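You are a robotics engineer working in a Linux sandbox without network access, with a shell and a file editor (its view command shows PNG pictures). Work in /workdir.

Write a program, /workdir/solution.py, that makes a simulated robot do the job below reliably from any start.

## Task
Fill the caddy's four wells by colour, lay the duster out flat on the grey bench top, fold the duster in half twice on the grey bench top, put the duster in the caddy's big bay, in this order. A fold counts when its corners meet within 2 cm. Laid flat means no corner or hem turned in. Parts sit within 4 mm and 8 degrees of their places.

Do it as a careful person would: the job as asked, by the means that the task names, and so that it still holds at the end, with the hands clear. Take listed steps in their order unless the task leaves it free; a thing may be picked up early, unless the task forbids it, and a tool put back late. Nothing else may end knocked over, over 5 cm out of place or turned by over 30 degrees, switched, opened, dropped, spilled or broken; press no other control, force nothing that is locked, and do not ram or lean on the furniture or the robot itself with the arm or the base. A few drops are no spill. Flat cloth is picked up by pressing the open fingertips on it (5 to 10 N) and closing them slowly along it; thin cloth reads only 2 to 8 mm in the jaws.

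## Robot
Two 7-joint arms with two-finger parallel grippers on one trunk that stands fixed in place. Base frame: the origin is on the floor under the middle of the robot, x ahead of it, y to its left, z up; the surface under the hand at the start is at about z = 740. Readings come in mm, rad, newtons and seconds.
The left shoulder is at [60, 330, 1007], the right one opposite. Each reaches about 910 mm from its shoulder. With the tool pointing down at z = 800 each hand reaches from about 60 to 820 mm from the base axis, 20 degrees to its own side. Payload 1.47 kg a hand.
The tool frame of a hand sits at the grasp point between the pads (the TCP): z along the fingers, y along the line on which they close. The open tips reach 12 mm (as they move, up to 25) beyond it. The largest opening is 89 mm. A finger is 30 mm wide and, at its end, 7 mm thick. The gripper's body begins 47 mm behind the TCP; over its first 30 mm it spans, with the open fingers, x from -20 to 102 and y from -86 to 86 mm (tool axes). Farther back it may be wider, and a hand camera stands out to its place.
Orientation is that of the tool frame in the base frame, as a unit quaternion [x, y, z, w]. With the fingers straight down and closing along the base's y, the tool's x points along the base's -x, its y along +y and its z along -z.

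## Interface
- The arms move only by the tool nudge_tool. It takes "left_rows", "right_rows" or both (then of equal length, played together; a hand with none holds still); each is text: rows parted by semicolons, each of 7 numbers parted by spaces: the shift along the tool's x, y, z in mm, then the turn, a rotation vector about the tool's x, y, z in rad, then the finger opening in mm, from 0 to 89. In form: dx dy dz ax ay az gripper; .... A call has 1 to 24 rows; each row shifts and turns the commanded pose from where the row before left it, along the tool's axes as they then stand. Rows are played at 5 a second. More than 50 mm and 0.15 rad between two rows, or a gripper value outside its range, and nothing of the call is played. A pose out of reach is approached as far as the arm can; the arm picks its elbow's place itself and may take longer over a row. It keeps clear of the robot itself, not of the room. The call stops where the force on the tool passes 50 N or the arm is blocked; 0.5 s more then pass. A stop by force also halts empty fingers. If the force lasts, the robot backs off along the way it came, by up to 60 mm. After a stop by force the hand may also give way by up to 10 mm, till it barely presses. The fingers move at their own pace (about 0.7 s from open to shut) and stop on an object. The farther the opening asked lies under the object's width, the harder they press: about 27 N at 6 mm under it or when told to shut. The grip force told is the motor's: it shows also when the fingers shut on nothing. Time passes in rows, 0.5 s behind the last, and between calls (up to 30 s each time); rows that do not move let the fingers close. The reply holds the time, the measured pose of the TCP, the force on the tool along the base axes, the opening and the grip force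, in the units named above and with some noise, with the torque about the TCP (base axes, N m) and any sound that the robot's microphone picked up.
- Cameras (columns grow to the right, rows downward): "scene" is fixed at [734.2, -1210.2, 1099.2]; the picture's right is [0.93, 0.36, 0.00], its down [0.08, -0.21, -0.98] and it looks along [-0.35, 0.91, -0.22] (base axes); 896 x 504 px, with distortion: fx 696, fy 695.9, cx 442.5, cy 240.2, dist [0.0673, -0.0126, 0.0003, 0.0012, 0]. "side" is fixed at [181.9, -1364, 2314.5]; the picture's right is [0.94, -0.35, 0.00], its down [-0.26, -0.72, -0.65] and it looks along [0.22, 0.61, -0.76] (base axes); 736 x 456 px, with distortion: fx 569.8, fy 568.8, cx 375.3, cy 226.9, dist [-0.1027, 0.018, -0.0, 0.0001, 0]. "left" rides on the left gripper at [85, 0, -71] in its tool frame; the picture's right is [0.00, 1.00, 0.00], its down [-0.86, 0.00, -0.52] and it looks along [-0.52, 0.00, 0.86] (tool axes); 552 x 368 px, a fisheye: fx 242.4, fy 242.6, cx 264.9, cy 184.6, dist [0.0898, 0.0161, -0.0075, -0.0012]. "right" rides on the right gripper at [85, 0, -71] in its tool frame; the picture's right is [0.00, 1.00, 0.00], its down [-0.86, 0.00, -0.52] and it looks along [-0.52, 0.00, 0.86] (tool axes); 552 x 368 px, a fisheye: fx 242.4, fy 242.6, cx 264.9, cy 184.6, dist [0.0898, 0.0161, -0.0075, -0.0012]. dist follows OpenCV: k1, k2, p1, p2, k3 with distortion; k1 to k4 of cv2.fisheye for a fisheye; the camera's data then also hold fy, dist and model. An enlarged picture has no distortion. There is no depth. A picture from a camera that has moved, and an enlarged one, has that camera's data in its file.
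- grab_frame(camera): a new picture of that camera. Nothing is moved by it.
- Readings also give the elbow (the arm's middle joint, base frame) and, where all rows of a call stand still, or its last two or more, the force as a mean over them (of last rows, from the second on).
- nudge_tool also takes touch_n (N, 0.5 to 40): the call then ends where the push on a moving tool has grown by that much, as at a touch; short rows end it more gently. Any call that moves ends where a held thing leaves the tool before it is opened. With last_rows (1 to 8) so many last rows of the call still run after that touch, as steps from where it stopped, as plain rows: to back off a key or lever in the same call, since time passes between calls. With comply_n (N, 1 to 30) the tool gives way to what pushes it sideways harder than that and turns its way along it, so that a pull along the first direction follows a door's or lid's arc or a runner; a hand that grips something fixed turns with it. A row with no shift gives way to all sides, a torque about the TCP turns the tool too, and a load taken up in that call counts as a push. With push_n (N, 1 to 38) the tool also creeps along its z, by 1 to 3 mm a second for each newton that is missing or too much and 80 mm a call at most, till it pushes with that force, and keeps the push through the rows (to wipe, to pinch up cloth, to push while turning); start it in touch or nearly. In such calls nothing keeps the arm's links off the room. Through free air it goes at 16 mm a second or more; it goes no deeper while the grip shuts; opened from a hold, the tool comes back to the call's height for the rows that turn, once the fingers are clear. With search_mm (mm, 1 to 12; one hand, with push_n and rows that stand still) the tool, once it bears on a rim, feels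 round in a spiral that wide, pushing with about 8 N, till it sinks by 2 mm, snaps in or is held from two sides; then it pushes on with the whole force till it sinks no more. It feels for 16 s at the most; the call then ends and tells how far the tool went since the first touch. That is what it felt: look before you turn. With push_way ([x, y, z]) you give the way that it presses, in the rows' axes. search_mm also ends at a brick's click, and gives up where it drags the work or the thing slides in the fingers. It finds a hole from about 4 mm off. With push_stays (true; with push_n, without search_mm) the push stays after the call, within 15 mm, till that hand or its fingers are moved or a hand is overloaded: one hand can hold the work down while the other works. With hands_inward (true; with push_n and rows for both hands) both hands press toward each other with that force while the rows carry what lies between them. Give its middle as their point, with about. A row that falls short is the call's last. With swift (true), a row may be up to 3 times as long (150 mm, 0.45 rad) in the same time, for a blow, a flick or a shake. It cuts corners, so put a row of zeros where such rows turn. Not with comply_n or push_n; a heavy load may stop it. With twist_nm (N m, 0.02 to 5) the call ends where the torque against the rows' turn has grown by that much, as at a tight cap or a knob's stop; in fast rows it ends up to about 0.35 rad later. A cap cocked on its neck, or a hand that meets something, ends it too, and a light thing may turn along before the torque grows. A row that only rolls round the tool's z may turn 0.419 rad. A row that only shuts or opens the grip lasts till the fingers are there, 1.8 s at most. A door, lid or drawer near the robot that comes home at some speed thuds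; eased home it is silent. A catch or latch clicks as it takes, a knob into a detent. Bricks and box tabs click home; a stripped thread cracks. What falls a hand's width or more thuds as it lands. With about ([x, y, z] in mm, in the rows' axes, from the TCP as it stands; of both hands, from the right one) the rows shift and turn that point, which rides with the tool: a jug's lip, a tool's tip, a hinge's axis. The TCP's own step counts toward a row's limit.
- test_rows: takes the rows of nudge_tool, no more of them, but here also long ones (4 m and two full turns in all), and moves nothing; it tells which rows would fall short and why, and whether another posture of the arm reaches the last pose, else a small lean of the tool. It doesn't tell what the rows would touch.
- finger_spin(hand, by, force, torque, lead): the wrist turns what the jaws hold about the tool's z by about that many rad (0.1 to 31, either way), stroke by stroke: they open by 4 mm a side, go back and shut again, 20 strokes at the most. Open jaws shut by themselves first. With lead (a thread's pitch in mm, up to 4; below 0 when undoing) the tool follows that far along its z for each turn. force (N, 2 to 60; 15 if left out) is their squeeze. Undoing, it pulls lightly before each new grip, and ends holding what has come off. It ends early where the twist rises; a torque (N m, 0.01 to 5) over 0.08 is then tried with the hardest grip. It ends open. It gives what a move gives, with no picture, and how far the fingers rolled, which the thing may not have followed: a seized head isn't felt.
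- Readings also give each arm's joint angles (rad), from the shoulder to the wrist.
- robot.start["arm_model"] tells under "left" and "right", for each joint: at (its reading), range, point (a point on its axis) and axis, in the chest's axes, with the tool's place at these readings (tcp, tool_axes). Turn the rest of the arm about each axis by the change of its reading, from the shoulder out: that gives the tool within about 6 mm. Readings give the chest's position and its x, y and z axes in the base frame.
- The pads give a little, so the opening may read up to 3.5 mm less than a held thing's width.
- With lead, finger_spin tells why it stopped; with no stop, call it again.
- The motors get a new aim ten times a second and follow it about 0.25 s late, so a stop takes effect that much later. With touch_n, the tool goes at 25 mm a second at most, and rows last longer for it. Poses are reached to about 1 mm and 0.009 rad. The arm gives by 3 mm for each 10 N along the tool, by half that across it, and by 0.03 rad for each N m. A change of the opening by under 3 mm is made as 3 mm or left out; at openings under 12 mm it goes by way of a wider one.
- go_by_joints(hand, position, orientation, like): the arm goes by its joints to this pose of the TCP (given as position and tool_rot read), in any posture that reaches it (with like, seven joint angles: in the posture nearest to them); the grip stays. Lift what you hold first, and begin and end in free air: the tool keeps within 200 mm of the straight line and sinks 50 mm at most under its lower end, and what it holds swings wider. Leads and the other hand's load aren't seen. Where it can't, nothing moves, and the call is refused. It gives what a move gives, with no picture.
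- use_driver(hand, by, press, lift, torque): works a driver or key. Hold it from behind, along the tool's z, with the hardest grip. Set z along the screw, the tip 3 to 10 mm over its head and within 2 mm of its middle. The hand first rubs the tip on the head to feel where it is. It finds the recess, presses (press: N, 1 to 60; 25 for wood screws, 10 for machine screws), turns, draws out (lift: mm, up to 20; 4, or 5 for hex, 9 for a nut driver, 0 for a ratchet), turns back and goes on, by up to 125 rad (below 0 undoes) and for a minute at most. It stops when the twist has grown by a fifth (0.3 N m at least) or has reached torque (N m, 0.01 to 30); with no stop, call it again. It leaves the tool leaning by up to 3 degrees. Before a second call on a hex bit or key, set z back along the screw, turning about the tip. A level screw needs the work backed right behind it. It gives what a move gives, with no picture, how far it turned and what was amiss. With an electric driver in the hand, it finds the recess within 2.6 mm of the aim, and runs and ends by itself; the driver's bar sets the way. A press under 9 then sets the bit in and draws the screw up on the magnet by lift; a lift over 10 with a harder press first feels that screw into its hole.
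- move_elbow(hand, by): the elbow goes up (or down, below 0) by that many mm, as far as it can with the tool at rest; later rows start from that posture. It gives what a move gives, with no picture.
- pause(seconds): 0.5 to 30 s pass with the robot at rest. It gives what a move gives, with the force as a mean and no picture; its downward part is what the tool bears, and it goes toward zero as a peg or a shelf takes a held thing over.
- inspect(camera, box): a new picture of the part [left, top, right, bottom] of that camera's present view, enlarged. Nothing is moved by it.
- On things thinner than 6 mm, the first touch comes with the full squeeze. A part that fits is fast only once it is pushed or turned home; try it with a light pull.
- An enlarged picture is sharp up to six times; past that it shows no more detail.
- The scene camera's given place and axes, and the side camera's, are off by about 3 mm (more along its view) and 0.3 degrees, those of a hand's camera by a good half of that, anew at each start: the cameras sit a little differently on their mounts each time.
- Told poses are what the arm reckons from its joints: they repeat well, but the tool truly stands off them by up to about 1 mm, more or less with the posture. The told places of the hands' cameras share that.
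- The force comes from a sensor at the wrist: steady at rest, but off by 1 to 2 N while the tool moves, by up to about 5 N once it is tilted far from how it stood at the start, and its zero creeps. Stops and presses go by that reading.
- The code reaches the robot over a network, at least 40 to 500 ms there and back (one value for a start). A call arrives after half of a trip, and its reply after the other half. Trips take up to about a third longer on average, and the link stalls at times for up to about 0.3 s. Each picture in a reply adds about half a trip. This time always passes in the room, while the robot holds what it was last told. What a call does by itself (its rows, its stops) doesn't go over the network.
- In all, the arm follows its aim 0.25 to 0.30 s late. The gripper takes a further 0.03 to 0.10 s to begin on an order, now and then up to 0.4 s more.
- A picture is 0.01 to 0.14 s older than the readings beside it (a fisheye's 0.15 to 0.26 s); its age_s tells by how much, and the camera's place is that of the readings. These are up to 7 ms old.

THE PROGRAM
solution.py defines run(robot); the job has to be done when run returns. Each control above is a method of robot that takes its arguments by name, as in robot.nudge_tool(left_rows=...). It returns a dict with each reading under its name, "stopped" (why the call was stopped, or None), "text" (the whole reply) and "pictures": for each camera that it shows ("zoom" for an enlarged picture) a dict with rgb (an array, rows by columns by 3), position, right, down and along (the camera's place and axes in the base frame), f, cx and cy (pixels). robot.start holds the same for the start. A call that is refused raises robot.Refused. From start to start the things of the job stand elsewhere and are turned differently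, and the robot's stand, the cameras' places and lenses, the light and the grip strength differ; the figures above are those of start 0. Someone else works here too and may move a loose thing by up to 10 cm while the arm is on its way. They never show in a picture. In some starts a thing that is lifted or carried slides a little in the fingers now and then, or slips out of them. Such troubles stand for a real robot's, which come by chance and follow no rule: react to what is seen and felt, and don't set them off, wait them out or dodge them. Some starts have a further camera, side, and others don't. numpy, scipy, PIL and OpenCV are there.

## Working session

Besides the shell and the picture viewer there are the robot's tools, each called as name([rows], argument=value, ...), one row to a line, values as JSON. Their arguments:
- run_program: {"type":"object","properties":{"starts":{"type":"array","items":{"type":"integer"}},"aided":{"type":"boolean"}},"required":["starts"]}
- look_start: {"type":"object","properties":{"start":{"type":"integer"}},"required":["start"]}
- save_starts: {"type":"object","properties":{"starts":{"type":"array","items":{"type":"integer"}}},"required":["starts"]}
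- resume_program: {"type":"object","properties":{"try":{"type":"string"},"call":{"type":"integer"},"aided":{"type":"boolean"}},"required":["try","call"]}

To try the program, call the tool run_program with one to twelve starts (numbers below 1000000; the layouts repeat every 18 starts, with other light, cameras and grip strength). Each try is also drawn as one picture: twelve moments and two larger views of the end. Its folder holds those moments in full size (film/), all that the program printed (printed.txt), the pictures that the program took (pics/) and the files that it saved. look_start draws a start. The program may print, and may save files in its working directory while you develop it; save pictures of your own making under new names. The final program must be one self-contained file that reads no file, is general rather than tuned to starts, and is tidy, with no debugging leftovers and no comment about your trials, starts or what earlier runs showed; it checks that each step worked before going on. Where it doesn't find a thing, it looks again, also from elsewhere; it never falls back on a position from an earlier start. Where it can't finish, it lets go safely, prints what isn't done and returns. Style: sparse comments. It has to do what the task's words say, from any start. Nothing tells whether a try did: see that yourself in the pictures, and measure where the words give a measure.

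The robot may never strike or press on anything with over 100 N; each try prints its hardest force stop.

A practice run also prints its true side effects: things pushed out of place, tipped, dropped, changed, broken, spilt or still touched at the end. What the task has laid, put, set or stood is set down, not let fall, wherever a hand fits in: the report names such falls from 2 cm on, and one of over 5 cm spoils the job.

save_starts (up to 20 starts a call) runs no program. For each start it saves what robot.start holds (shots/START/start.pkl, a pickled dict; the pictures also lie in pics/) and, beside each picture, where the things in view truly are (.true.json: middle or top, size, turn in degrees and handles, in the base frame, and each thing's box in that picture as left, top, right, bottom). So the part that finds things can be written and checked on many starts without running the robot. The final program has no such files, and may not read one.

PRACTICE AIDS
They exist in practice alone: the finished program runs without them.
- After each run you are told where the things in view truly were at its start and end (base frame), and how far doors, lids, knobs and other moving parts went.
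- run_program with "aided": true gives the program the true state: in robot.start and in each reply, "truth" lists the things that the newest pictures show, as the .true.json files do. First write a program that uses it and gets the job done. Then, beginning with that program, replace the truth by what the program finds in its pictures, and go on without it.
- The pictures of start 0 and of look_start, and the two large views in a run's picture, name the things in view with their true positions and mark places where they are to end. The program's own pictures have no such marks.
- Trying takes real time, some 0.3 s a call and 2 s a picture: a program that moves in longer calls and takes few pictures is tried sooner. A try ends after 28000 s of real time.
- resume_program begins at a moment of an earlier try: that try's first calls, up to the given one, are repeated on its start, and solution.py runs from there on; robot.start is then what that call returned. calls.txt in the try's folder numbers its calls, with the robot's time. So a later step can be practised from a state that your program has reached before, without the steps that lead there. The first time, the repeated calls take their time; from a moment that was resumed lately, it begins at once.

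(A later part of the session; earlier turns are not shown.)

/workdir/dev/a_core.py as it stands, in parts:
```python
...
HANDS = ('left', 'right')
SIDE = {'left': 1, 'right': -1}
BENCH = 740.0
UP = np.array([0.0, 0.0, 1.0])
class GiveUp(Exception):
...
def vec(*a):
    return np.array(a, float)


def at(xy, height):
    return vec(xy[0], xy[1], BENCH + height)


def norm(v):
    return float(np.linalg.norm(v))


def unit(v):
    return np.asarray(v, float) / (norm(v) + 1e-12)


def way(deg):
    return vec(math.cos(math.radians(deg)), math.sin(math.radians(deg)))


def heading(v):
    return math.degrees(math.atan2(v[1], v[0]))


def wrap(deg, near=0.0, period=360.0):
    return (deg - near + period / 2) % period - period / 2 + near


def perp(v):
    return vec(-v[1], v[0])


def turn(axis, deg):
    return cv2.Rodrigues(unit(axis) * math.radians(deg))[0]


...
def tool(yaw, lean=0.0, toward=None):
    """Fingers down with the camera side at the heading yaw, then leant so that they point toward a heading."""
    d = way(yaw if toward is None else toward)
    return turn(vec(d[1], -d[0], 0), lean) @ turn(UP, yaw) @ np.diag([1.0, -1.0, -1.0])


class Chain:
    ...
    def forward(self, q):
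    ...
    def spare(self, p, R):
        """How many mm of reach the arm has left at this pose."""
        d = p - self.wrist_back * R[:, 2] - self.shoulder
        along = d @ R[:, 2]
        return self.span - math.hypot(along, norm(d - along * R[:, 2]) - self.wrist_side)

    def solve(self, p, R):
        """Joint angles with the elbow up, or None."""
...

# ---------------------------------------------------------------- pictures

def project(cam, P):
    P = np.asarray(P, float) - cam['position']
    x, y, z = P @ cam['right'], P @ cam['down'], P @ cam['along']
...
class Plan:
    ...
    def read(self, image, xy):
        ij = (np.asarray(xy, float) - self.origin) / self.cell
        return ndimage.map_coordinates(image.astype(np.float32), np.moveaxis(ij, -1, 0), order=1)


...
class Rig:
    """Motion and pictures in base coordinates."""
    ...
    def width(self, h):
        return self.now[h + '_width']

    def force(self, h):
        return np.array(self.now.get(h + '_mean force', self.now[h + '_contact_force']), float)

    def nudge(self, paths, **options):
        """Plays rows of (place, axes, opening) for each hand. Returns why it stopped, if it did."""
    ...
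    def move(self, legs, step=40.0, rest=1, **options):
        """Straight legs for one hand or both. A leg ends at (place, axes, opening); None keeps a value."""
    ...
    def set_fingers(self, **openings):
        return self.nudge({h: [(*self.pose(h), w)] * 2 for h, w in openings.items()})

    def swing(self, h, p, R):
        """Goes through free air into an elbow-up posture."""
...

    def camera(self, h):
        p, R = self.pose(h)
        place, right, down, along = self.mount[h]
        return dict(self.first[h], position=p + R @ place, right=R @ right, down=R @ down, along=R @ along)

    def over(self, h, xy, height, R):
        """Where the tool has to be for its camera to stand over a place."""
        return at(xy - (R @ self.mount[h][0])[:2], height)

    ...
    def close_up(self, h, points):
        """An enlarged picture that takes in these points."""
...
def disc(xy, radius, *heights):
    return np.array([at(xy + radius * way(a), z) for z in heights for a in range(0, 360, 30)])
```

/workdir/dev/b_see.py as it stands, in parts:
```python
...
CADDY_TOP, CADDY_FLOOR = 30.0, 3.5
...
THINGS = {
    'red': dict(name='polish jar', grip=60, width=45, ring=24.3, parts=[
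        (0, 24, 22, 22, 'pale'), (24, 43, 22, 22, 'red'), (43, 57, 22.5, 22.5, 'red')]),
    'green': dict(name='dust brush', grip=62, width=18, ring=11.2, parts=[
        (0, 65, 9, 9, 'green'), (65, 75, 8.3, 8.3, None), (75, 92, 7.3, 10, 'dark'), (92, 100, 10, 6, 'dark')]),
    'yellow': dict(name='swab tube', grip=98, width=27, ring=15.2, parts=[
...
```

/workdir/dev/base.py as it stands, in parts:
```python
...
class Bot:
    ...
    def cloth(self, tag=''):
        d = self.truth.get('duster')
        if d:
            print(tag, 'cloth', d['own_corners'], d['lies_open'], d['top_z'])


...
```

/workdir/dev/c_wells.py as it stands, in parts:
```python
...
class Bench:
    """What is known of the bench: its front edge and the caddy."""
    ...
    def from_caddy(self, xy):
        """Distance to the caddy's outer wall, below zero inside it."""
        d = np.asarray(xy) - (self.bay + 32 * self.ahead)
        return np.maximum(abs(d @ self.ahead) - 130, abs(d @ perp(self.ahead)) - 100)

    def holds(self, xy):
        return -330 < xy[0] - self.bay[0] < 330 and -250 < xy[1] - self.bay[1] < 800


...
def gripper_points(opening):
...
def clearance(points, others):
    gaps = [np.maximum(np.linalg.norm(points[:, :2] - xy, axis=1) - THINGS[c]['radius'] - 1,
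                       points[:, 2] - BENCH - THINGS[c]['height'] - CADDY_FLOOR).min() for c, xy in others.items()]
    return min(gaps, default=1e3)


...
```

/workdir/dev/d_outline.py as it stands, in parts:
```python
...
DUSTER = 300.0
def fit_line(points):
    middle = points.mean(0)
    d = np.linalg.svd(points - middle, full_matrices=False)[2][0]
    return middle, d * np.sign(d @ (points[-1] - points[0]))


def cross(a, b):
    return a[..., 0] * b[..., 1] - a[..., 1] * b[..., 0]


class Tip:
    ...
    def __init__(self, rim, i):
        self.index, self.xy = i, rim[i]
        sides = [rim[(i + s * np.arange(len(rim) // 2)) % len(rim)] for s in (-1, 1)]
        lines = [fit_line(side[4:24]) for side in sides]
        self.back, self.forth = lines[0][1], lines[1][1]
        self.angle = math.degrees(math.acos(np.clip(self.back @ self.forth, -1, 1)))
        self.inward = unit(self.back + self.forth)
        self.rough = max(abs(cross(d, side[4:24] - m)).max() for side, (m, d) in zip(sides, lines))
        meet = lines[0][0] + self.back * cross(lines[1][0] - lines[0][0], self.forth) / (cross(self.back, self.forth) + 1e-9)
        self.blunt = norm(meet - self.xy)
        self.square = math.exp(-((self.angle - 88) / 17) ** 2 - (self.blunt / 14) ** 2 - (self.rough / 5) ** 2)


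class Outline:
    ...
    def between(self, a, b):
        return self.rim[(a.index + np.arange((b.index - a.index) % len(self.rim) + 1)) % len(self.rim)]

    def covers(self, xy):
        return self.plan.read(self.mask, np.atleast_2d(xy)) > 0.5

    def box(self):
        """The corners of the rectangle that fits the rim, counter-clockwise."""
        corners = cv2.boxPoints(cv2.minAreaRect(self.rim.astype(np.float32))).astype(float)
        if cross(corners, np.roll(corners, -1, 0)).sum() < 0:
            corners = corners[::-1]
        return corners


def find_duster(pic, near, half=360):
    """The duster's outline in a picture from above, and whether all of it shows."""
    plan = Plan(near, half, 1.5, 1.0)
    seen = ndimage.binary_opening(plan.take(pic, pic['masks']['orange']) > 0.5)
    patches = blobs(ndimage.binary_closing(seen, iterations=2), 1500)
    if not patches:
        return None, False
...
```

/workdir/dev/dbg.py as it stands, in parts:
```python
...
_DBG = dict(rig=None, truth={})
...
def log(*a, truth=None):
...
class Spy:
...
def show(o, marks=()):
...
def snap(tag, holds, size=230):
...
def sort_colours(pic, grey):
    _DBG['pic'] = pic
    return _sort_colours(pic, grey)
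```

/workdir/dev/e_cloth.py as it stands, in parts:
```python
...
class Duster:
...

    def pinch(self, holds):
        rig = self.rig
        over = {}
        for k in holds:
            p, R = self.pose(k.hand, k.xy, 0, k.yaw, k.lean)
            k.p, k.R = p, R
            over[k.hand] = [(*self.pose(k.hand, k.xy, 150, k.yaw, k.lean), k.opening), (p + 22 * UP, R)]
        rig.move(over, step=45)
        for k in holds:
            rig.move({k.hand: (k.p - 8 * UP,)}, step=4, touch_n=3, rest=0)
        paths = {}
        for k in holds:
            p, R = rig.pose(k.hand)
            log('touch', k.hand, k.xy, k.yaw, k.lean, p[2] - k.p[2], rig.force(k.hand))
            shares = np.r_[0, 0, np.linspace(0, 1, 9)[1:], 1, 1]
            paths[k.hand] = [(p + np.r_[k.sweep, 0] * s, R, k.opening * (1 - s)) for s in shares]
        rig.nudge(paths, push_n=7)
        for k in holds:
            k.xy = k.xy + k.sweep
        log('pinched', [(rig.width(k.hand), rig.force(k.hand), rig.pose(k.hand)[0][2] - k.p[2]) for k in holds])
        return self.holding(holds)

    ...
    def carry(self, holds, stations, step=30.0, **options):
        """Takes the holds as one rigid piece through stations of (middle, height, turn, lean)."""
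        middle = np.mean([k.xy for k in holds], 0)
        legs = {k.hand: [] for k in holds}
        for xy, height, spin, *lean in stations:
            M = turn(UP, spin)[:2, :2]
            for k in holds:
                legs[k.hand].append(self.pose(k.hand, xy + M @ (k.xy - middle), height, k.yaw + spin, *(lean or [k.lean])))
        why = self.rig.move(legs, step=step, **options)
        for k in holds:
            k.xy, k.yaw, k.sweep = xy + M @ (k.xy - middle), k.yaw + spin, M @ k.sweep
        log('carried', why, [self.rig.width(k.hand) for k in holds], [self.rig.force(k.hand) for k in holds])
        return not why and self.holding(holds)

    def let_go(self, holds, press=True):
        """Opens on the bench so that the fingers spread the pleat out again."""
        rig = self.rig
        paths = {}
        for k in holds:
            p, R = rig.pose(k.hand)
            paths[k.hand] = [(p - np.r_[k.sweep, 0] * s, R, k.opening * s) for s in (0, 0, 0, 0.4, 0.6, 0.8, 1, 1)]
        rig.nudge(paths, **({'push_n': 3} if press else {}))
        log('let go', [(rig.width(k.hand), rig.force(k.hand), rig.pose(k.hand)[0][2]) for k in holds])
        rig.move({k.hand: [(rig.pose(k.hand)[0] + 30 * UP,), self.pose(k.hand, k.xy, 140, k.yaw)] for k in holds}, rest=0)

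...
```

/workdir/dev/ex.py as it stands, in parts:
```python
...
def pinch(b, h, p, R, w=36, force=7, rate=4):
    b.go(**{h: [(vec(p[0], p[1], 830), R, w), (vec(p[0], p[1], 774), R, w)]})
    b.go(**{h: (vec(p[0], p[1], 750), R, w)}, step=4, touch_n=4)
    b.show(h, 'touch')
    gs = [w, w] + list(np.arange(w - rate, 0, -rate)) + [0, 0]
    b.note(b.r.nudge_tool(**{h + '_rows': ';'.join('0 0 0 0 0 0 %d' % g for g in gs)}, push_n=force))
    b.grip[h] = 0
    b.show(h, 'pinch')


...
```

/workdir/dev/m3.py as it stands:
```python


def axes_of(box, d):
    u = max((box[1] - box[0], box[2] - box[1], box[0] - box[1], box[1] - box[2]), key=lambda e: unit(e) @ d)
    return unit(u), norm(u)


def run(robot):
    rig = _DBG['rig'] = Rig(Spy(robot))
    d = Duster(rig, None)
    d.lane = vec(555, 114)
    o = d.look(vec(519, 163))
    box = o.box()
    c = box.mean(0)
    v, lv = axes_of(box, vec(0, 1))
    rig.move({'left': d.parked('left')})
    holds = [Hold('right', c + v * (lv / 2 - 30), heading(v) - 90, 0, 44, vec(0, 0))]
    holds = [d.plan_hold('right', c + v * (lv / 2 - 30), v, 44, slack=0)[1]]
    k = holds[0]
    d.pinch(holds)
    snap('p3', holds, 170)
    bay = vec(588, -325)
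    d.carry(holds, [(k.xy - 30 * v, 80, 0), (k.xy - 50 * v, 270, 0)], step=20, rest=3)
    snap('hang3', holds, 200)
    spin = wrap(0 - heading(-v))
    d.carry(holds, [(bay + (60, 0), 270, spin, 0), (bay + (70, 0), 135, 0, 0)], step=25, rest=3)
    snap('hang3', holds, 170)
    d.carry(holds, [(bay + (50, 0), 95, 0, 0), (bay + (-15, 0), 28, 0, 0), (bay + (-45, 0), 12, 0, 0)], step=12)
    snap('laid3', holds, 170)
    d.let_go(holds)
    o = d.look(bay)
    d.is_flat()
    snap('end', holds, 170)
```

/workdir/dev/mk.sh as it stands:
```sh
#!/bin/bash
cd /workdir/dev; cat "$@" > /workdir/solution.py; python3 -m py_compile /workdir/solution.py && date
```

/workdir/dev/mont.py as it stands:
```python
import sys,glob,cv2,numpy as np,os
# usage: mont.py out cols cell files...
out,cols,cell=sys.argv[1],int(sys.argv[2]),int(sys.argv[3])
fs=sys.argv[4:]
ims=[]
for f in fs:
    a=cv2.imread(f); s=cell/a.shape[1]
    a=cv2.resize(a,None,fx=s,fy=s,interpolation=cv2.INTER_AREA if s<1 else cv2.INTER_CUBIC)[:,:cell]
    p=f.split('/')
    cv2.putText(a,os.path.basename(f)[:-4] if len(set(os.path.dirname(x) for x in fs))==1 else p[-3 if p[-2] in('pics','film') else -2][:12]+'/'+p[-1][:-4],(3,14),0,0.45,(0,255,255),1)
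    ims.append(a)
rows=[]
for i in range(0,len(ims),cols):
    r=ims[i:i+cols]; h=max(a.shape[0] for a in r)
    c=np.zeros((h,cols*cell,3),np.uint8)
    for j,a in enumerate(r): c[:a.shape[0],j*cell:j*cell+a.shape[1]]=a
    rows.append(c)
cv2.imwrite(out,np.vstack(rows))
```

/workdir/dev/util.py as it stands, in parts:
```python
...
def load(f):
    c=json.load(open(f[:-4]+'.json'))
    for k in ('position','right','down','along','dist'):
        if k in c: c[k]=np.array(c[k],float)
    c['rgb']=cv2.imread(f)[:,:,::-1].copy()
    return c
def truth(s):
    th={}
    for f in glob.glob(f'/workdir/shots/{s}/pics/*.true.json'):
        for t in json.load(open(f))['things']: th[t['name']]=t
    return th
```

View /workdir/v/a.png

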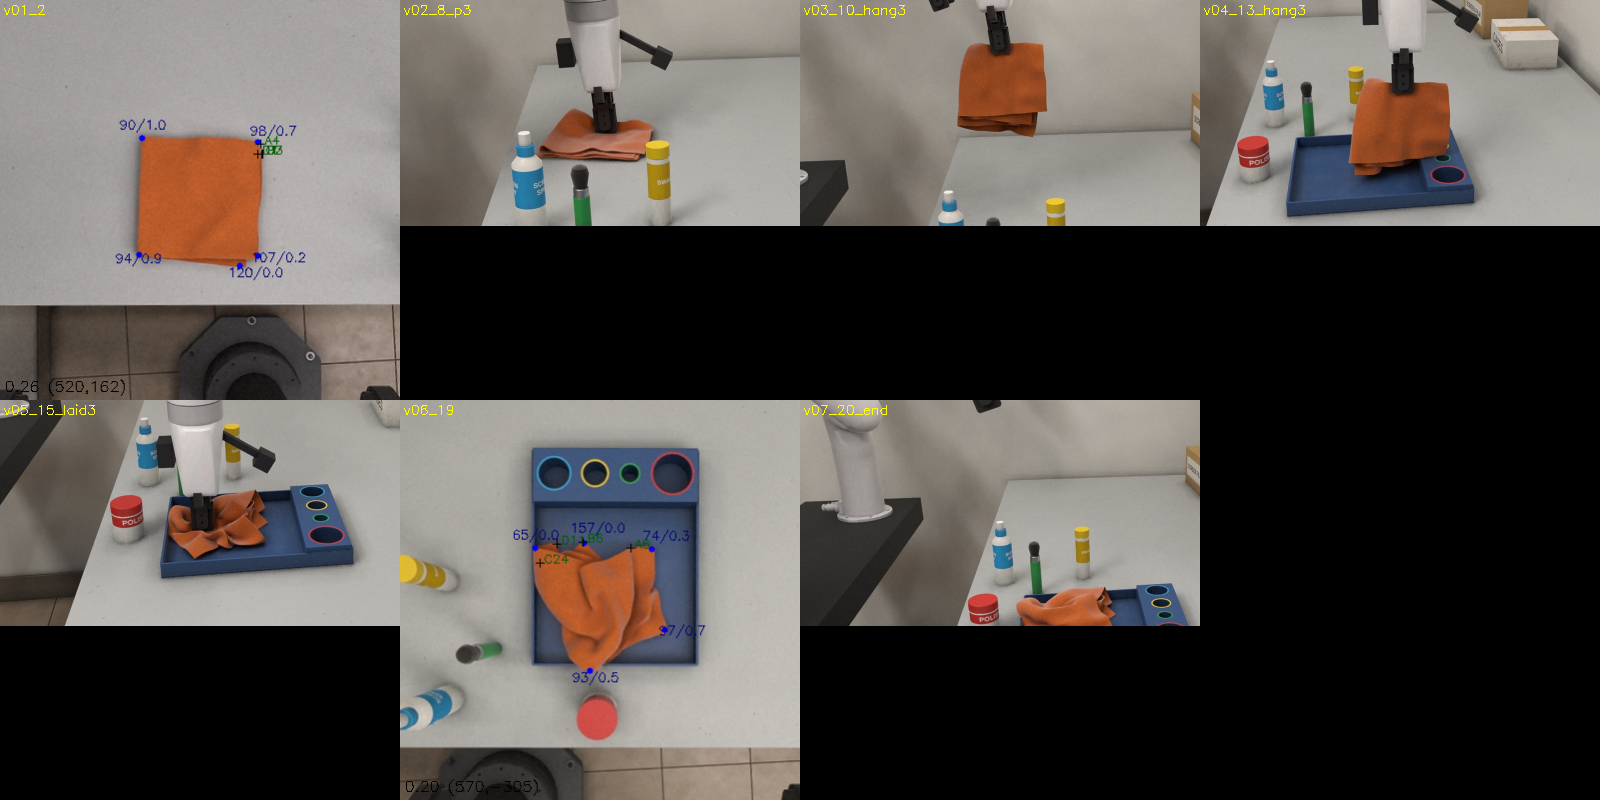

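```bash
cd /workdir/dev; python3 - <<'EOF'
s=open('/workdir/dev/e_cloth.py').read()
s=s.replace("""        for xy, height, spin, *lean in stations:
            M =""","""        spin = 0
        for xy, height, more, *lean in stations:
            spin += more
            M =""")
s=s.replace("def pinch(self, holds):","def pinch(self, holds, force=7):").replace("push_n=7","push_n=force")
s=s.replace("np.linspace(0, 1, 9)[1:]","np.linspace(0, 1, int(holds[0].opening / 4.2) + 1)[1:]")
s=s.replace("for s in (0, 0, 0, 0.4, 0.6, 0.8, 1, 1)]","for s in np.r_[0, 0, 0, np.linspace(13 / holds[0].opening, 1, int(holds[0].opening / 7)), 1]]")
open('/workdir/dev/e_cloth.py','w').write(s)
s=open('/workdir/dev/m3.py').read()
s=s.replace("(lv / 2 - 30), v, 44,","(lv / 2 - 42), v, 68,").replace("d.pinch(holds)","d.pinch(holds, 9)").replace("(-45, 0), 12","(-33, 0), 12").replace("(-15, 0), 28","(-5, 0), 28").replace("(70, 0), 135","(75, 0), 125").replace("(50, 0), 95","(55, 0), 85")
open('/workdir/dev/m3.py','w').write(s)
EOF
./mk.sh a_core.py dbg.py b_see.py d_outline.py e_cloth.py m3.py
```

```text
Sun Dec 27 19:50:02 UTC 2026
```

resume_program(try="010_start9", call=95, aided=true)

```text
start 9: the program ran to its end; ended at 270 s after 23 calls; force stops 0; side effects: none; picture: runs/012_start9/film.png
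truly, at the start (base frame, mm): screen spray middle [447.0, -119.0, 800.0], turned 83.0 degrees; swab tube middle [594.0, -116.0, 789.0], turned 49.0 degrees; dust brush middle [509.0, -175.0, 790.0], turned -83.0 degrees; polish jar middle [435.0, -305.0, 768.0], turned 42.0 degrees; duster middle [614.0, 326.0, 761.0], its own corners [[638.0, 425.0, 741.0], [677.0, 342.0, 750.0], [513.0, 245.0, 741.0], [598.0, 388.0, 741.0]], 24% lying open; grey bench top top [735.0, 20.0, 740.0], turned -90.0 degrees; caddy's big bay top [588.0, -325.0, 744.0], turned -90.0 degrees; cleaning caddy middle [620.0, -325.0, 755.0], turned -90.0 degrees
truly, at the end (base frame, mm): screen spray middle [447.0, -119.0, 800.0], turned 83.0 degrees; swab tube middle [594.0, -116.0, 789.0], turned 49.0 degrees; dust brush middle [509.0, -175.0, 790.0], turned -83.0 degrees; polish jar middle [435.0, -305.0, 768.0], turned 42.0 degrees; duster middle [581.0, -327.0, 751.0], its own corners [[639.0, -246.0, 746.0], [651.0, -262.0, 748.0], [645.0, -260.0, 746.0], [647.0, -263.0, 746.0]], 24% lying open; grey bench top top [735.0, 20.0, 740.0], turned -90.0 degrees; caddy's big bay top [588.0, -325.0, 744.0], turned -90.0 degrees; cleaning caddy middle [620.0, -325.0, 755.0], turned -90.0 degrees
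```

```bash
cd /workdir; r=$(ls -d runs/* | tail -1); cut -c1-200 $r/log.txt; python3 dev/mont.py v/a.png 5 340 $(ls $r/v*.png | sed -n 2,6p)
```

```text
[5 240s 22w] touch right [521.3 197.1] -3.13 0 -3.60 [-0.2 -0.7  1.5]
[6 246s 55w] pinched ((8.70 [-0.2 -0.9  9.1] 1.90))
[8 246s 60w] p3 | TRUE 594,115,746 582,108,744 582,110,741 583,115,741 0.19
[9 250s 84w] carried None (7.60) ([-0.2 -0.2 -0.2])
[10 250s 86w] hang3 | TRUE 601,123,936 586,126,918 589,140,919 582,140,913 0.08
[12 258s 124w] carried None (6.70) ([ 0.3 -0.5 -0.2])
[13 258s 126w] hang3 | TRUE 682,-247,792 683,-264,777 669,-261,777 670,-268,771 0.08
[14 262s 150w] carried None (6.70) ([ 0.1 -0.5  0.2])
[15 262s 153w] laid3 | TRUE 636,-246,747 647,-262,749 642,-259,747 644,-263,746 0.2
[16 265s 168w] let go ((67.5 [-0.1 -0.4  0.2] 767.0))
[19 270s 176w] flat? 0.23 [160.5 141.3] [ 9.2 13.8 16.6 11.9] | TRUE 639,-246,746 651,-262,748 645,-260,746 647,-263,746 0.24
[20 270s 177w] end | TRUE 639,-246,746 651,-262,748 645,-260,746 647,-263,746 0.24
```

View /workdir/v/a.png

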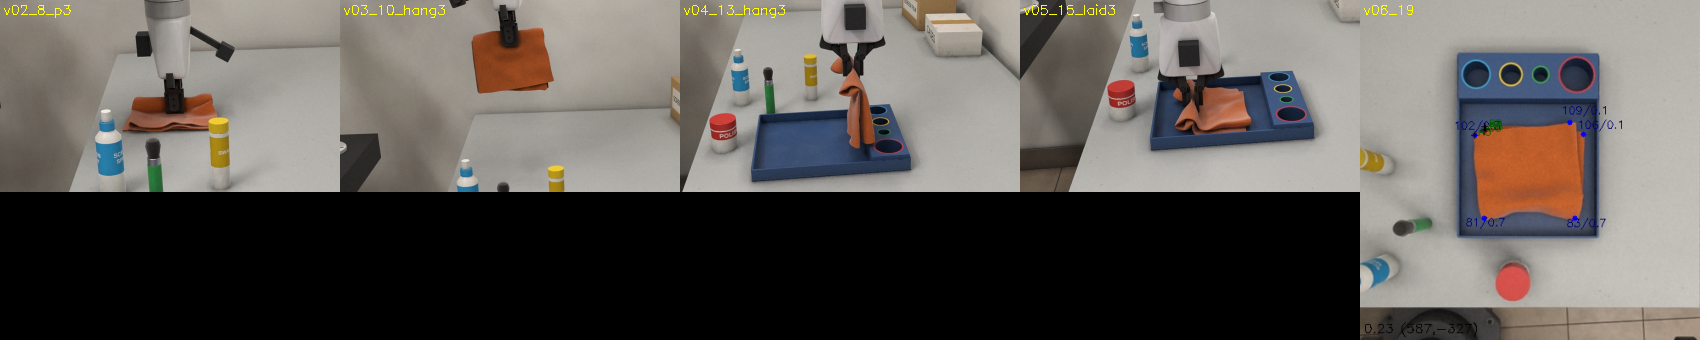

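```bash
cd /workdir/dev; python3 - <<'EOF'
s=open('/workdir/dev/d_outline.py').read()
s=s.replace("""        self.square = math.exp(-((self.angle - 88) / 17) ** 2 - (self.blunt / 14) ** 2 - (self.rough / 5) ** 2)
""","""        self.square = math.exp(-((self.angle - 88) / 19) ** 2 - (self.blunt / 14) ** 2 - (self.rough / 6) ** 2)
        self.runs = []
        for side, (m, d) in zip(sides, lines):
            astray = abs(cross(d, side[10:] - m)) > 3 + 0.05 * np.arange(len(side) - 10) * 2
            self.runs.append((2.0 * (10 + np.argmax(astray)) - 8, d))
""")
s=s.replace('''    def box(self):
        """The corners of the rectangle that fits the rim, counter-clockwise."""
        corners = cv2.boxPoints(cv2.minAreaRect(self.rim.astype(np.float32))).astype(float)
        if cross(corners, np.roll(corners, -1, 0)).sum() < 0:
            corners = corners[::-1]
        return corners
''','''    def box(self):
        """The corners of the smallest rectangle round the rim."""
        return cv2.boxPoints(cv2.minAreaRect(self.rim.astype(np.float32))).astype(float)

    def size(self):
        box = self.box()
        return sorted((norm(box[1] - box[0]), norm(box[2] - box[1])))

    def sides(self):
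        """The middles of the four sides of a roughly rectangular rim, counter-clockwise."""
        n = len(self.rim)
        ends = sorted(np.linalg.norm(self.rim - c, axis=1).argmin() for c in self.box())
        return [self.rim[(a + np.arange((b - a) % n + 1)) % n] for a, b in zip(ends, ends[1:] + ends[:1])]
''')
open('/workdir/dev/d_outline.py','w').write(s)
s=open('/workdir/dev/a_core.py').read()
s=s.replace('''

# ---------------------------------------------------------------- pictures
''','''
    def bones(self, p, R):
        """Points along the forearm, the wrist and the gripper's body at a pose."""
        q = self.solve(p, R)
        if q is None:
            return None
        P = self.forward(q)[2]
        line = [P[3], P[4], P[5], p - self.wrist_back * R[:, 2], p - 70 * R[:, 2]]
        return np.vstack([np.linspace(a, b, 8) for a, b in zip(line, line[1:])] + [p + R @ (55, 0, -75)])


# ---------------------------------------------------------------- pictures
''',1)
open('/workdir/dev/a_core.py','w').write(s)
EOF
cat > e_cloth.py <<'EOF'


# ---------------------------------------------------------------- holding the duster

FINGERTIP = vec(0, 0, 26)


class Hold:
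    """Where and how a hand pinches. sweep is how far the hand moves while its fingers close."""

    def __init__(self, hand, xy, yaw, lean, opening, cost):
        self.hand, self.xy, self.yaw, self.lean, self.opening, self.cost = hand, xy, yaw, lean, opening, cost
        self.sweep = vec(0, 0)


class Hands:
    """Pinching, carrying and laying cloth with one hand or both."""

    def __init__(self, rig, bench):
        self.rig, self.bench = rig, bench
        self.holds = []

    def pose(self, h, xy, height, yaw, lean=0.0, toward=None):
        """The pose with the fingertips at this place, leant outward as far as the reach needs."""
        chain = self.rig.chain[h]
        d = unit(xy - chain.shoulder[:2])
        for more in range(0, 60, 2):
            R = turn(vec(d[1], -d[0], 0), more) @ tool(yaw, lean, toward)
            p = at(xy, height + 14 * abs(R[2, 0]) + 8 * abs(R[2, 1])) - R @ FINGERTIP
            if chain.spare(p, R) > 17:
                break
        return p, R

    def plan(self, h, spot, closing, opening, slack=0):
        """The best hold that closes along about this direction. spot gives the place for a direction."""
        chain, best = self.rig.chain[h], None
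        for off in range(-slack, slack + 1, 15):
            xy = spot(way(heading(closing) + off))
            if xy is None:
                continue
            outward = heading(xy - chain.shoulder[:2])
            for flip, lean in itertools.product((0, 180), range(0, 34, 3)):
                yaw = wrap(wrap(heading(closing) + 90 + off, outward, 180) + flip, outward)
                cost = 0.02 * lean + 0.006 * abs(off) + 0.01 * max(0, abs(yaw - outward) - 90)
                R = tool(yaw, lean)
                p = at(xy, 14 * abs(R[2, 0])) - R @ FINGERTIP
                if abs(yaw - outward) > 125 or (best and cost >= best.cost) or chain.spare(p, R) < 18:
                    continue
                if self.bench.room(p + gripper_points(opening) @ R.T) > 6:
                    best = Hold(h, xy, yaw, lean, opening, cost)
        return best

    def fit_together(self, holds):
        bones = [self.rig.chain[k.hand].bones(*self.pose(k.hand, k.xy, 0, k.yaw, k.lean)) for k in holds]
        if any(b is None for b in bones):
            return False
        gap = min((np.linalg.norm(a[:, None] - b, axis=2).min() for a, b in itertools.combinations(bones, 2)), default=1e3)
        return gap > 155

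    def touch_down(self, holds):
        rig = self.rig
        low = {k.hand: self.pose(k.hand, k.xy, 0, k.yaw, k.lean) for k in holds}
        high = {k.hand: 150 + 60 * (self.bench.from_caddy(k.xy) < 120) for k in holds}
        if rig.move({k.hand: [(*self.pose(k.hand, k.xy, high[k.hand], k.yaw, k.lean), k.opening),
                              (low[k.hand][0] + 20 * UP, low[k.hand][1])] for k in holds}, step=45):
            return False
        for k in holds:
            rig.move({k.hand: (low[k.hand][0] - 12 * UP,)}, step=4, touch_n=3, rest=0)
            log('touch', k.hand, k.xy, k.yaw, k.lean, rig.pose(k.hand)[0][2] - low[k.hand][0][2], rig.force(k.hand))
        return True

    def close(self, holds, force=7):
        rig = self.rig
        shares = np.r_[0, 0, np.linspace(0, 1, int(holds[0].opening / 4.2) + 1)[1:], 1, 1]
        paths = {}
        for k in holds:
            p, R = rig.pose(k.hand)
            paths[k.hand] = [(p + np.r_[k.sweep, 0] * s, R, k.opening * (1 - s)) for s in shares]
            k.xy = k.xy + k.sweep
        rig.nudge(paths, push_n=force)
        self.holds += holds
        log('pinched', [(rig.width(k.hand), rig.force(k.hand)) for k in holds])
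        return self.all_held()

    def pinch(self, holds):
        return self.touch_down(holds) and self.close(holds)

    def all_held(self):
        return all(self.rig.width(k.hand) > 0.9 for k in self.holds)

    def middle(self):
        return np.mean([k.xy for k in self.holds], 0)

    def carry(self, *stations, step=30.0, rest=1):
        """Takes the holds as one piece through stations of (middle, height[, turn, lean, toward])."""
        legs = {k.hand: [] for k in self.holds}
        for xy, height, *more in stations:
            spin, lean = (more[0], more[1:]) if more else (0, [])
            M, middle = turn(UP, spin)[:2, :2], self.middle()
            for k in self.holds:
                k.xy, k.yaw, k.sweep = xy + M @ (k.xy - middle), k.yaw + spin, M @ k.sweep
                legs[k.hand].append(self.pose(k.hand, k.xy, height, k.yaw, *lean))
        why = self.rig.move(legs, step=step, rest=rest)
        log('carried', why and why[:60], [self.rig.width(k.hand) for k in self.holds], [self.rig.force(k.hand) for k in self.holds])
        return not why and self.all_held()

    def stretch(self, by):
        middle = self.middle()
        for k in self.holds:
            k.xy = k.xy + by / 2 * unit(k.xy - middle)

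    def let_go(self, iron=False):
        """Opens the fingers. With iron they press on the cloth meanwhile, which spreads the pleat out again."""
        rig, paths = self.rig, {}
        if iron:
            opening = self.holds[0].opening
            shares = np.r_[0, 0, 0, np.linspace(13 / opening, 1.1, int(opening / 6)), 1.1]
            for k in self.holds:
                p, R = rig.pose(k.hand)
                paths[k.hand] = [(p - np.r_[k.sweep, 0] * s, R, k.opening * s) for s in shares]
            rig.nudge(paths, push_n=4)
            log('ironed', [(rig.force(k.hand), rig.pose(k.hand)[0][2]) for k in self.holds])
        else:
            rig.set_fingers(**{k.hand: 20 for k in self.holds})
        self.back_off([k.hand for k in self.holds])
        self.holds = []

    def back_off(self, hands):
        legs = {}
        for h in hands:
            p, R = self.rig.pose(h)
            tips = p + R @ FINGERTIP
            legs[h] = [(p - 30 * R[:, 2],), self.pose(h, tips[:2], max(160, tips[2] - BENCH), heading(R[:, 0]))]
        self.rig.move(legs, rest=0)

    def set_down(self, near):
        """After a failed move: lays down what is still held, and frees the hands."""
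        rig = self.rig
        for k in self.holds:
            p, R = rig.pose(k.hand)
            k.xy, k.yaw = (p + R @ FINGERTIP)[:2], heading(R[:, 0])
        height = min(rig.pose(k.hand)[0][2] for k in self.holds) - BENCH - FINGERTIP[2]
        empty = [k.hand for k in self.holds if rig.width(k.hand) <= 0.9]
        self.holds = [k for k in self.holds if k.hand not in empty]
        if empty:
            rig.set_fingers(**{h: 30 for h in empty})
            self.back_off(empty)
            rig.move({h: rig.parked(h) for h in empty}, rest=0)
        if self.holds:
            if height > 40:
                here = self.middle()
                self.carry((here, max(height, 400)), (near, 400), (near + (0, 60), 20))
            self.let_go()


# ---------------------------------------------------------------- laying out and folding

class Duster:
    def __init__(self, rig, bench):
        self.rig, self.bench, self.hands = rig, bench, Hands(rig, bench)
        self.place = vec(max(bench.front + DUSTER / 2 + 18, 520), max(bench.caddy_side + DUSTER / 2 + 75, 0))
        self.near = self.place
        self.outline = None

    def view(self, h, near, others):
        rig = self.rig
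        R = tool(0, 18)
        p = rig.over(h, near - (50, 0), 370, R)
        while rig.chain[h].spare(p, R) < 20:
            p[:2] += 10 * unit(rig.chain[h].shoulder[:2] - p[:2])
        rig.move({h: (p, R, 89), **others}, step=48, rest=2)
        return find_duster(rig.close_up(h, disc(near, 270, 0)), near)

    def look(self):
        """Finds the whole duster from above."""
        elsewhere = [self.place + d for d in ((0, 300), (0, -300), (100, 0))]
        for _ in range(6):
            h = 'left' if self.near[1] > -80 else 'right'
            other = HANDS[h == 'left']
            self.outline, whole = self.view(h, self.near, {other: self.rig.parked(other)})
            if self.outline is not None:
                self.near = self.outline.middle
                if whole:
                    show(self.outline)
                    return self.outline
            elif elsewhere:
                self.near = elsewhere.pop(0)
        raise GiveUp('the duster was not found')

    def spot_by(self, xy, along, inward, opening):
        """Gives, for a closing direction, the place nearest to a point of the rim with both fingers on cloth."""
        steps = sorted(itertools.product(range(0, 70, 2), range(0, 46, 2)), key=lambda s: math.hypot(s[0], 1.3 * s[1]))
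        places = xy + np.array(steps) @ np.array([along, inward])

        def spot(closing):
            feet = [a * (opening / 2 + 3) * closing + b * 12 * perp(closing) for a in (-1, 1) for b in (-1, 1)]
            good = np.all([self.outline.covers(places + f) for f in feet], 0)
            return places[good.argmax()] if good.any() else None
        return spot

    def hem_holds(self, a, b):
        along = unit(b.xy - a.xy)
        spots = [self.spot_by(t.xy, d, perp(along), 32) for t, d in ((a, along), (b, -along))]
        options = []
        for order in (HANDS, HANDS[::-1]):
            skew = abs(wrap(heading((a.xy - b.xy) * SIDE[order[0]]) - 90))
            holds = [self.hands.plan(h, spot, perp(along), 32, slack=90) for h, spot in zip(order, spots) if skew < 110]
            if holds and all(holds) and self.hands.fit_together(holds):
                for k, d in zip(holds, (along, -along)):
                    closing = way(k.yaw + 90)
                    k.sweep = 15 * (closing @ d) * closing
                options.append((sum(k.cost for k in holds) + 0.003 * skew, holds))
        return min(options, key=lambda o: o[0], default=None)

    def best_hem(self):
        """The edge that is most likely a whole hem, with a hold at each of its corners."""
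        o, options = self.outline, []
        for a, b in itertools.permutations(o.tips, 2):
            length, along = norm(b.xy - a.xy), unit(b.xy - a.xy)
            sag = cross(along, o.between(a, b) - a.xy)
            if not 235 < length < DUSTER + 18 or sag.min() < -20 or sag.max() > 40:
                continue
            worth = a.square + b.square + a.square * b.square - 0.01 * abs(length - DUSTER + 3) - 0.01 * abs(sag).max()
            plan = self.hem_holds(a, b) if worth > 0.25 else None
            log('  hem', a.xy, b.xy, length, a.square, b.square, abs(sag).max(), worth, plan and plan[0])
            if plan:
                options.append((worth - 0.4 * plan[0], plan[1], perp(along), length))
        return max(options, key=lambda v: v[0])[1:] if options else None

    def raise_pair(self, body, middle, height):
        """Lifts both holds and turns them to face the robot. Returns the way along x in which the duster lay."""
        left, right = sorted(self.hands.holds, key=lambda k: k.hand)
        here, spin = self.hands.middle(), wrap(90 - heading(left.xy - right.xy))
        lifted = self.hands.carry((here + 30 * body, 90), (here + 90 * body, height), (middle, height, spin))
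        return lifted and np.sign((turn(UP, spin)[:2, :2] @ body)[0])

    def spread(self, holds, body, length):
        """Lifts a hem by its corners and trails the duster out flat under it."""
        hands = self.hands
        trail = hands.pinch(holds) and self.raise_pair(body, self.place, 310)
        if not trail:
            return False
        hands.stretch(np.clip(DUSTER - 2 - length, 0, 25))
        back = vec(trail, 0)
        end = self.place - (DUSTER / 2 - 20) * back
        if not hands.carry((end + 330 * back, 290), rest=2):
            return False
        snap('hang', holds)
        if not hands.carry((end + 280 * back, 215), (end + 60 * back, 25), (end, 3), step=24):
            return False
        hands.let_go(iron=True)
        self.near = self.place
        return True

    def best_tip(self, trailing):
        """A hold for the left hand at the likeliest corner."""
        o, options = self.outline, []
        for tip in o.tips:
            worth = 0.6 * tip.square + 0.002 * norm(tip.xy - o.middle) + 0.2 * (tip.angle < 105)
            if trailing is not None:
                worth -= 0.006 * norm(tip.xy - trailing)
            spot = self.spot_by(tip.xy, tip.inward, perp(tip.inward), 28)
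            for h in HANDS:
                hold = self.hands.plan(h, spot, perp(tip.inward), 28, slack=45)
                if hold and self.hands.fit_together([hold]):
                    options.append((worth - 0.3 * hold.cost - 2 * (h == 'right'), hold, tip))
        if not options:
            raise GiveUp('the duster is out of reach')
        return max(options, key=lambda v: v[0])[1:]

    def trail(self, hold, tip):
        """Lets the duster hang from one hold and trails it out to the left, which brings a corner out behind it."""
        hands = self.hands
        start = vec(self.place[0] - 30, max(self.place[1] - 170, -70))
        if not hands.pinch([hold]):
            return None
        spin = min((wrap(heading(-tip.inward) * -1 + s) for s in (90, -90)), key=lambda s: abs(s) + 2 * abs(hold.yaw + s))
        if not hands.carry((hold.xy + 40 * tip.inward, 200), (hold.xy + 60 * tip.inward, 425), (start, 425, spin), rest=3):
            return None
        if hold.hand == 'right':
            return None
        snap('hang', [hold])
        if not hands.carry((start + (0, 70), 340), (start + (0, 400), 50), (start + (0, 470), 12)):
            return None
        return start + (0, 60)

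    def unfurl(self):
        """Holds one corner and a hem beside the opposite corner, and lays the duster out from these two."""
        hands, trailing = self.hands, None
        for attempt in range(3):
            hold, tip = self.best_tip(trailing)
            trailing = self.trail(hold, tip)
            if trailing is None:
                return False
            self.near = trailing + (0, 200)
            self.outline, _ = self.view('right', trailing + (0, 90), {})
            if self.outline is None or not self.outline.tips:
                return False
            show(self.outline)
            tip = max(self.outline.tips, key=lambda t: norm(t.xy - hold.xy) + 30 * t.square)
            run, along = max(tip.runs, key=lambda r: r[0])
            log('trailed', norm(tip.xy - hold.xy), tip.square, [r[0] for r in tip.runs], self.rig.width('left'), truth='duster')
            if tip.square > 0.4 and run > 60 and (norm(tip.xy - hold.xy) > 365 or attempt == 2):
                break
            hands.let_go()
            self.look()
            trailing = tip.xy
        else:
            return True
        inward = perp(along) * np.sign(perp(along) @ tip.inward)
        xy = tip.xy + min(run - 10, 130) * along
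        second = hands.plan('right', self.spot_by(xy, -along, inward, 32), perp(unit(hold.xy - xy)), 32, slack=45)
        if not second or not hands.pinch([second]):
            return False
        end = self.place + (100, 45)
        if not self.raise_pair(vec(0, 0), end - (320, 0) * np.array([1, 0]) * 1.0, 290) is not False:
            return False
        snap('hang', hands.holds)
        if not hands.carry((end - (270, 0), 215), (end - (60, 0), 30), (end, 8), step=24):
            return False
        hands.let_go()
        self.near = end - (100, 0)
        return True

    def is_flat(self):
        o = self.outline
        tips = [min(o.tips, key=lambda t: norm(t.xy - c)) for c in o.box()] if o.tips else []
        edges = [norm(side[0] - side[-1]) for side in o.sides()]
        log('flat?', o.share, edges, [(round(t.angle), round(t.blunt)) for t in tips], truth='duster')
        return o.share > 0.935 and min(edges) > DUSTER - 16 and all(t.blunt < 7 and abs(t.angle - 90) < 18 for t in tips)

    def lay_flat(self):
        best, stalls = 0.0, 0
        for _ in range(8):
            o = self.look()
            if self.is_flat():
                return True
            stalls = stalls + 1 if o.share < min(best + 0.05, 0.85) else 0
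            best = max(best, o.share)
            hem = self.best_hem() if o.share > 0.38 and stalls < 2 else None
            if not hem:
                best, stalls = 0.0, 0
            if not (self.spread(*hem) if hem else self.unfurl()) and self.hands.holds:
                self.hands.set_down(self.place)
        return False

    def crease(self, across):
        """The line that halves the duster: its middle, its direction, and its length."""
        lines = [fit_line(side[len(side) // 8:-len(side) // 8]) for side in self.outline.sides()]
        i = max(range(4), key=lambda i: perp(lines[i][1]) @ across)
        (a, da), (b, db), (c, dc), (d, dd) = lines[i:] + lines[:i]
        along = unit(da - dc)
        ends = [m + e * cross(along, (a + c) / 2 - m) / cross(along, e) for m, e in ((d, dd), (b, db))]
        return (ends[0] + ends[1]) / 2, along, norm(ends[1] - ends[0])

    def fold(self, holds, toward, end):
        """Lifts the duster by its crease, so that the halves hang together, and lays both down the same way."""
        hands = self.hands
        if not all(holds) or not hands.touch_down(holds) or not hands.close(holds):
            return False
        middle = hands.middle()
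        spin = wrap(heading(toward) - holds[0].yaw - 90, 0, 180)
        if not hands.carry((middle, 160), (end - 190 * toward, 160, spin), step=22, rest=2):
            return False
        lean = 0, 35, heading(-toward)
        if not hands.carry((end - 150 * toward, 115), (end - 40 * toward, 25, *lean), (end, 4, *lean), step=15):
            return False
        hands.let_go()
        self.near = end - 65 * toward
        return True

    def fold_first(self):
        middle, along, length = self.crease(vec(1, 0))
        along = along * np.sign(along[1])
        holds = [self.hands.plan(h, lambda _: middle + SIDE[h] * (length / 2 - 20) * along, perp(along), 36) for h in HANDS]
        return self.fold(holds, vec(-1, 0), self.place - (90, 0))

    def fold_second(self):
        middle, along, _ = self.crease(vec(0, 1))
        hold = self.hands.plan('left', lambda _: middle, perp(along), 44)
        return self.fold([hold], vec(0, 1), vec(middle[0], self.place[1] + 20))

    def stow(self):
        hands, bay, ahead = self.hands, self.bench.bay, self.bench.ahead
        middle, along, _ = self.crease(vec(0, 1))
        body = perp(along) * -np.sign(perp(along)[1])
        hold = hands.plan('right', lambda _: middle - 33 * body, body, 68)
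        if not hold or not hands.touch_down([hold]) or not hands.close([hold], force=9):
            return False
        spin = wrap(heading(ahead) - heading(body))
        if not hands.carry((hold.xy + 25 * body, 80), (hold.xy + 40 * body, 240), (bay + 40 * ahead, 240, spin),
                           (bay + 60 * ahead, 125), step=35, rest=2):
            return False
        if not hands.carry((bay + 45 * ahead, 85), (bay - 5 * ahead, 28), (bay - 33 * ahead, 12), step=12):
            return False
        hands.let_go(iron=True)
        self.near = bay
        return True
EOF
python3 - <<'EOF'
s=open('/workdir/dev/e_cloth.py').read()
s=s.replace("""        spin = min((wrap(heading(-tip.inward) * -1 + s) for s in (90, -90)), key=lambda s: abs(s) + 2 * abs(hold.yaw + s))
""","""        spin = min((s - heading(tip.inward) for s in range(-450, 451, 180)), key=lambda s: abs(s) + 2 * abs(hold.yaw + s + 20))
""")
s=s.replace("""        if not self.raise_pair(vec(0, 0), end - (320, 0) * np.array([1, 0]) * 1.0, 290) is not False:
""","""        if not self.raise_pair(vec(-0.3, 0), end - (320, 0), 290):
""")
open('/workdir/dev/e_cloth.py','w').write(s)
s=open('/workdir/dev/a_core.py').read()
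s=s.replace('''    def camera(self, h):''','''    @staticmethod
    def parked(h):
        return at((400, SIDE[h] * 400), 330), tool(0, 18), 89

    def camera(self, h):''')
open('/workdir/dev/a_core.py','w').write(s)
s=open('/workdir/dev/c_wells.py').read()
s=s.replace('''    def holds(self, xy):''','''    def room(self, points):
        """How far these points of a hand stay from the caddy and from what stands in its wells."""
        return min(clearance(points, self.wells),
                   np.maximum(self.from_caddy(points[:, :2]), points[:, 2] - BENCH - CADDY_TOP).min())

    def holds(self, xy):''')
open('/workdir/dev/c_wells.py','w').write(s)
EOF
cat > m2.py <<'EOF'


def fake_bench(rig):
    T = _DBG['truth']
    bx, by = T['grey bench top']['top'][:2]
    top = max(T[n]['centre'][1] for n in ('polish jar', 'dust brush', 'swab tube', 'screen spray') if n in T)
    b = Bench(rig)
    b.bay, b.ahead, b.front, b.caddy_side = vec(bx - 147, by - 345), vec(1, 0), bx - 340, max(by - 245, top + 25)
    b.wells = {c: b.bay + (130, y) for c, y in zip(THINGS, (-66.5, -16.5, 24.5, 72.4))}
    return b


def run(robot):
    rig = _DBG['rig'] = Rig(Spy(robot))
    d = Duster(rig, fake_bench(rig))
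    d.near = vec(*_DBG['truth']['duster']['centre'][:2])
    for h in HANDS:
        rig.swing(h, *rig.parked(h)[:2])
    log('place', d.place)
    if d.lay_flat():
        for step in (d.fold_first, d.fold_second, d.stow):
            if not step():
                break
            o = d.look()
            log('after', step.__name__, o.share, o.size(), spread_of(), truth='duster')
EOF
cat >> dbg.py <<'EOF'


def spread_of():
    c = np.array(_DBG['truth'].get('duster', {}).get('own_corners', np.zeros((4, 3))))
    return sorted(round(norm(a - b)) for a, b in itertools.combinations(c, 2))
EOF
./mk.sh a_core.py dbg.py b_see.py c_wells.py d_outline.py e_cloth.py m2.py
cat > t6.py <<'EOF'
import sys; sys.path.insert(0,'/workdir'); sys.path.insert(0,'/workdir/dev')
import os; os.makedirs('/tmp/t6',exist_ok=True); os.chdir('/tmp/t6'); open('log.txt','w')
import solution as S, util, pickle, numpy as np, time, json
class R: pass
for s in (9,13,11):
    r=R(); r.start=pickle.load(open('/workdir/shots/%d/start.pkl'%s,'rb'))
    rig=S.Rig(r); S._DBG['rig']=rig; S._DBG['n']=0; S._DBG['truth']=util.truth(s)
    d=S.Duster(rig,S.fake_bench(rig))
    for l in open('/workdir/runs/008_start%d/pics.txt'%s):
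        j=json.loads(l)
        if j['cam']=='scene': continue
        pic=S.sort_colours(util.load('/workdir/runs/008_start%d/'%s+j['file']),rig.grey[j['cam']])
        t=time.time()
        o,whole=S.find_duster(pic,d.place); d.outline=o
        S._DBG['n']=j['n']
        d.is_flat(); h=d.best_hem(); k,tip=d.best_tip(None)
        S.log('->',h and [(k.hand,k.xy,k.yaw,k.lean) for k in h[0]],(k.hand,k.xy,k.yaw,k.lean,tip.xy,[r[0] for r in tip.runs]),time.time()-t)
    S.log(d.crease(np.array([1.,0])))
EOF
python3 t6.py; sed 's/| TRUE.*//; s/ 0s [0-9]*w//' /tmp/t6/log.txt | head -40
```

```text
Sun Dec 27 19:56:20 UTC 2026
[4] flat? 0.22 (217.6 54.2 221.2 44.2) ((137 2) (84 3) (87 10) (84 12)) 
[4] -> None (left [544.9 236.7] 63.1 0 [531.3 210. ] (40.0 72.0)) 0.16
[14] flat? 0.36 (60.5 254.3 101.1 276.9) ((86 3) (124 3) (178 325) (124 6)) 
[14]   hem [504.2 323. ] [558.4  77.5] 251.4 0.73 0.03 21.3 0.11 None
[14] -> None (left [596.9  77.6] -73.7 0 [605.3  48.8] (54.0 54.0)) 0.13
[26] flat? 0.51 (245.7 175.6 160.3 172.0) ((117 5) (135 3) (92 6) (111 3)) 
[26]   hem [465.6 -18.8] [667.5 101.5] 235.1 0.00 0.78 9.73 0.07 None
[26] -> None (left [428.7  15.2] 26.0 0 [401.7   2. ] (130.0 70.0)) 0.13
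[39] flat? 0.92 (281.1 269.6 274.4 286.4) ((91 3) (105 4) (80 6) (95 2)) 
[39]   hem [419.7 -41.3] [707.2 -34.9] 287.6 0.94 0.41 15.1 1.49 None
[39]   hem [707.2 -34.9] [709.8 228.9] 263.8 0.41 0.61 3.19 0.91 None
[39]   hem [709.8 228.9] [433.5 245.4] 276.7 0.61 0.83 7.88 1.67 None
[39]   hem [433.5 245.4] [419.7 -41.3] 287.1 0.83 0.94 6.06 2.39 None
[39] -> None (left [439.  -23.9] 42.1 0 [419.7 -41.3] (298.0 262.0)) 0.29
[51] flat? 0.91 (287.3 271.7 282.3 273.9) ((91 2) (91 3) (83 6) (97 4)) 
[51]   hem [699.4 -37.8] [696.  233.9] 271.7 0.92 0.72 10.7 1.95 None
[51]   hem [696.  233.9] [412.3 241.9] 283.8 0.72 0.54 11.9 1.40 None
[51]   hem [412.3 241.9] [412.1 -30.6] 272.6 0.54 0.92 6.73 1.64 None
[51]   hem [412.1 -30.6] [699.4 -37.8] 287.3 0.92 0.92 5.69 2.53 None
[51] -> None (left [431.3 -13. ] 42.6 0 [412.1 -30.6] (296.0 294.0)) 0.32
[63] flat? 0.94 (288.6 285.6 282.4 286.3) ((91 3) (97 2) (73 5) (94 3)) 
[63]   hem [406.2 -18.8] [694.6 -27.4] 288.6 0.91 0.78 4.74 2.28 None
[63]   hem [694.6 -27.4] [697.5 259.5] 286.9 0.78 0.45 4.60 1.43 None
[63]   hem [697.5 259.5] [416.6 267.3] 280.9 0.45 0.83 6.58 1.42 None
[63]   hem [416.6 267.3] [406.2 -18.8] 286.3 0.83 0.91 4.41 2.35 None
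[63] -> None (left [426.2   0.8] 44.4 0 [406.2 -18.8] (288.0 304.0)) 0.29
[63] ([552.9 118.9] [-0. -1.] 291.3)
[4] flat? 0.23 (69.1 218.4 59.5 194.1) ((143 15) (79 5) (97 6) (118 16)) 
[4] -> None (left [720.2  65.8] -73.4 3 [728.2  39. ] (38.0 60.0)) 0.14
[13] flat? 0.30 (59.6 258.4 84.0 266.8) ((80 3) (121 2) (112 5) (112 4)) 
[13] -> None (left [600.5  86.7] -103.0 0 [593.8  57.5] (78.0 110.0)) 0.16
[22] flat? 0.37 (70.3 306.7 54.6 332.3) ((116 7) (87 5) (64 10) (110 4)) 
[22]   hem [665.3 103.1] [665.8 352. ] 248.8 0.00 0.08 19.9 -0.60 None
[22] -> None (left [558.8  39.8] -98.7 0 [556.9  13.8] (38.0 140.0)) 0.14
[30] flat? 0.38 (78.6 305.0 56.0 337.3) ((118 7) (139 3) (60 11) (110 4)) 
[30] -> None (left [563.1  41.4] -97.8 0 [561.6  15.3] (38.0 140.0)) 0.15
[42] flat? 0.59 (211.0 178.3 241.3 241.7) ((90 2) (89 2) (125 2) (151 17)) 
[42]   hem [750.8 228.3] [521.3 157. ] 240.3 0.00 0.95 14.7 0.24 None
[42]   hem [521.3 157. ] [629.5 -60.8] 243.2 0.95 0.97 5.15 2.26 0.08
[42] -> ((left [542.8 154.3] -63.6 0) (right [640.3 -42.1] -63.6 0)) (left [637.3 -33.9] -106.2 0 [629.5 -60.8] (244.0 176.0)) 0.19
```

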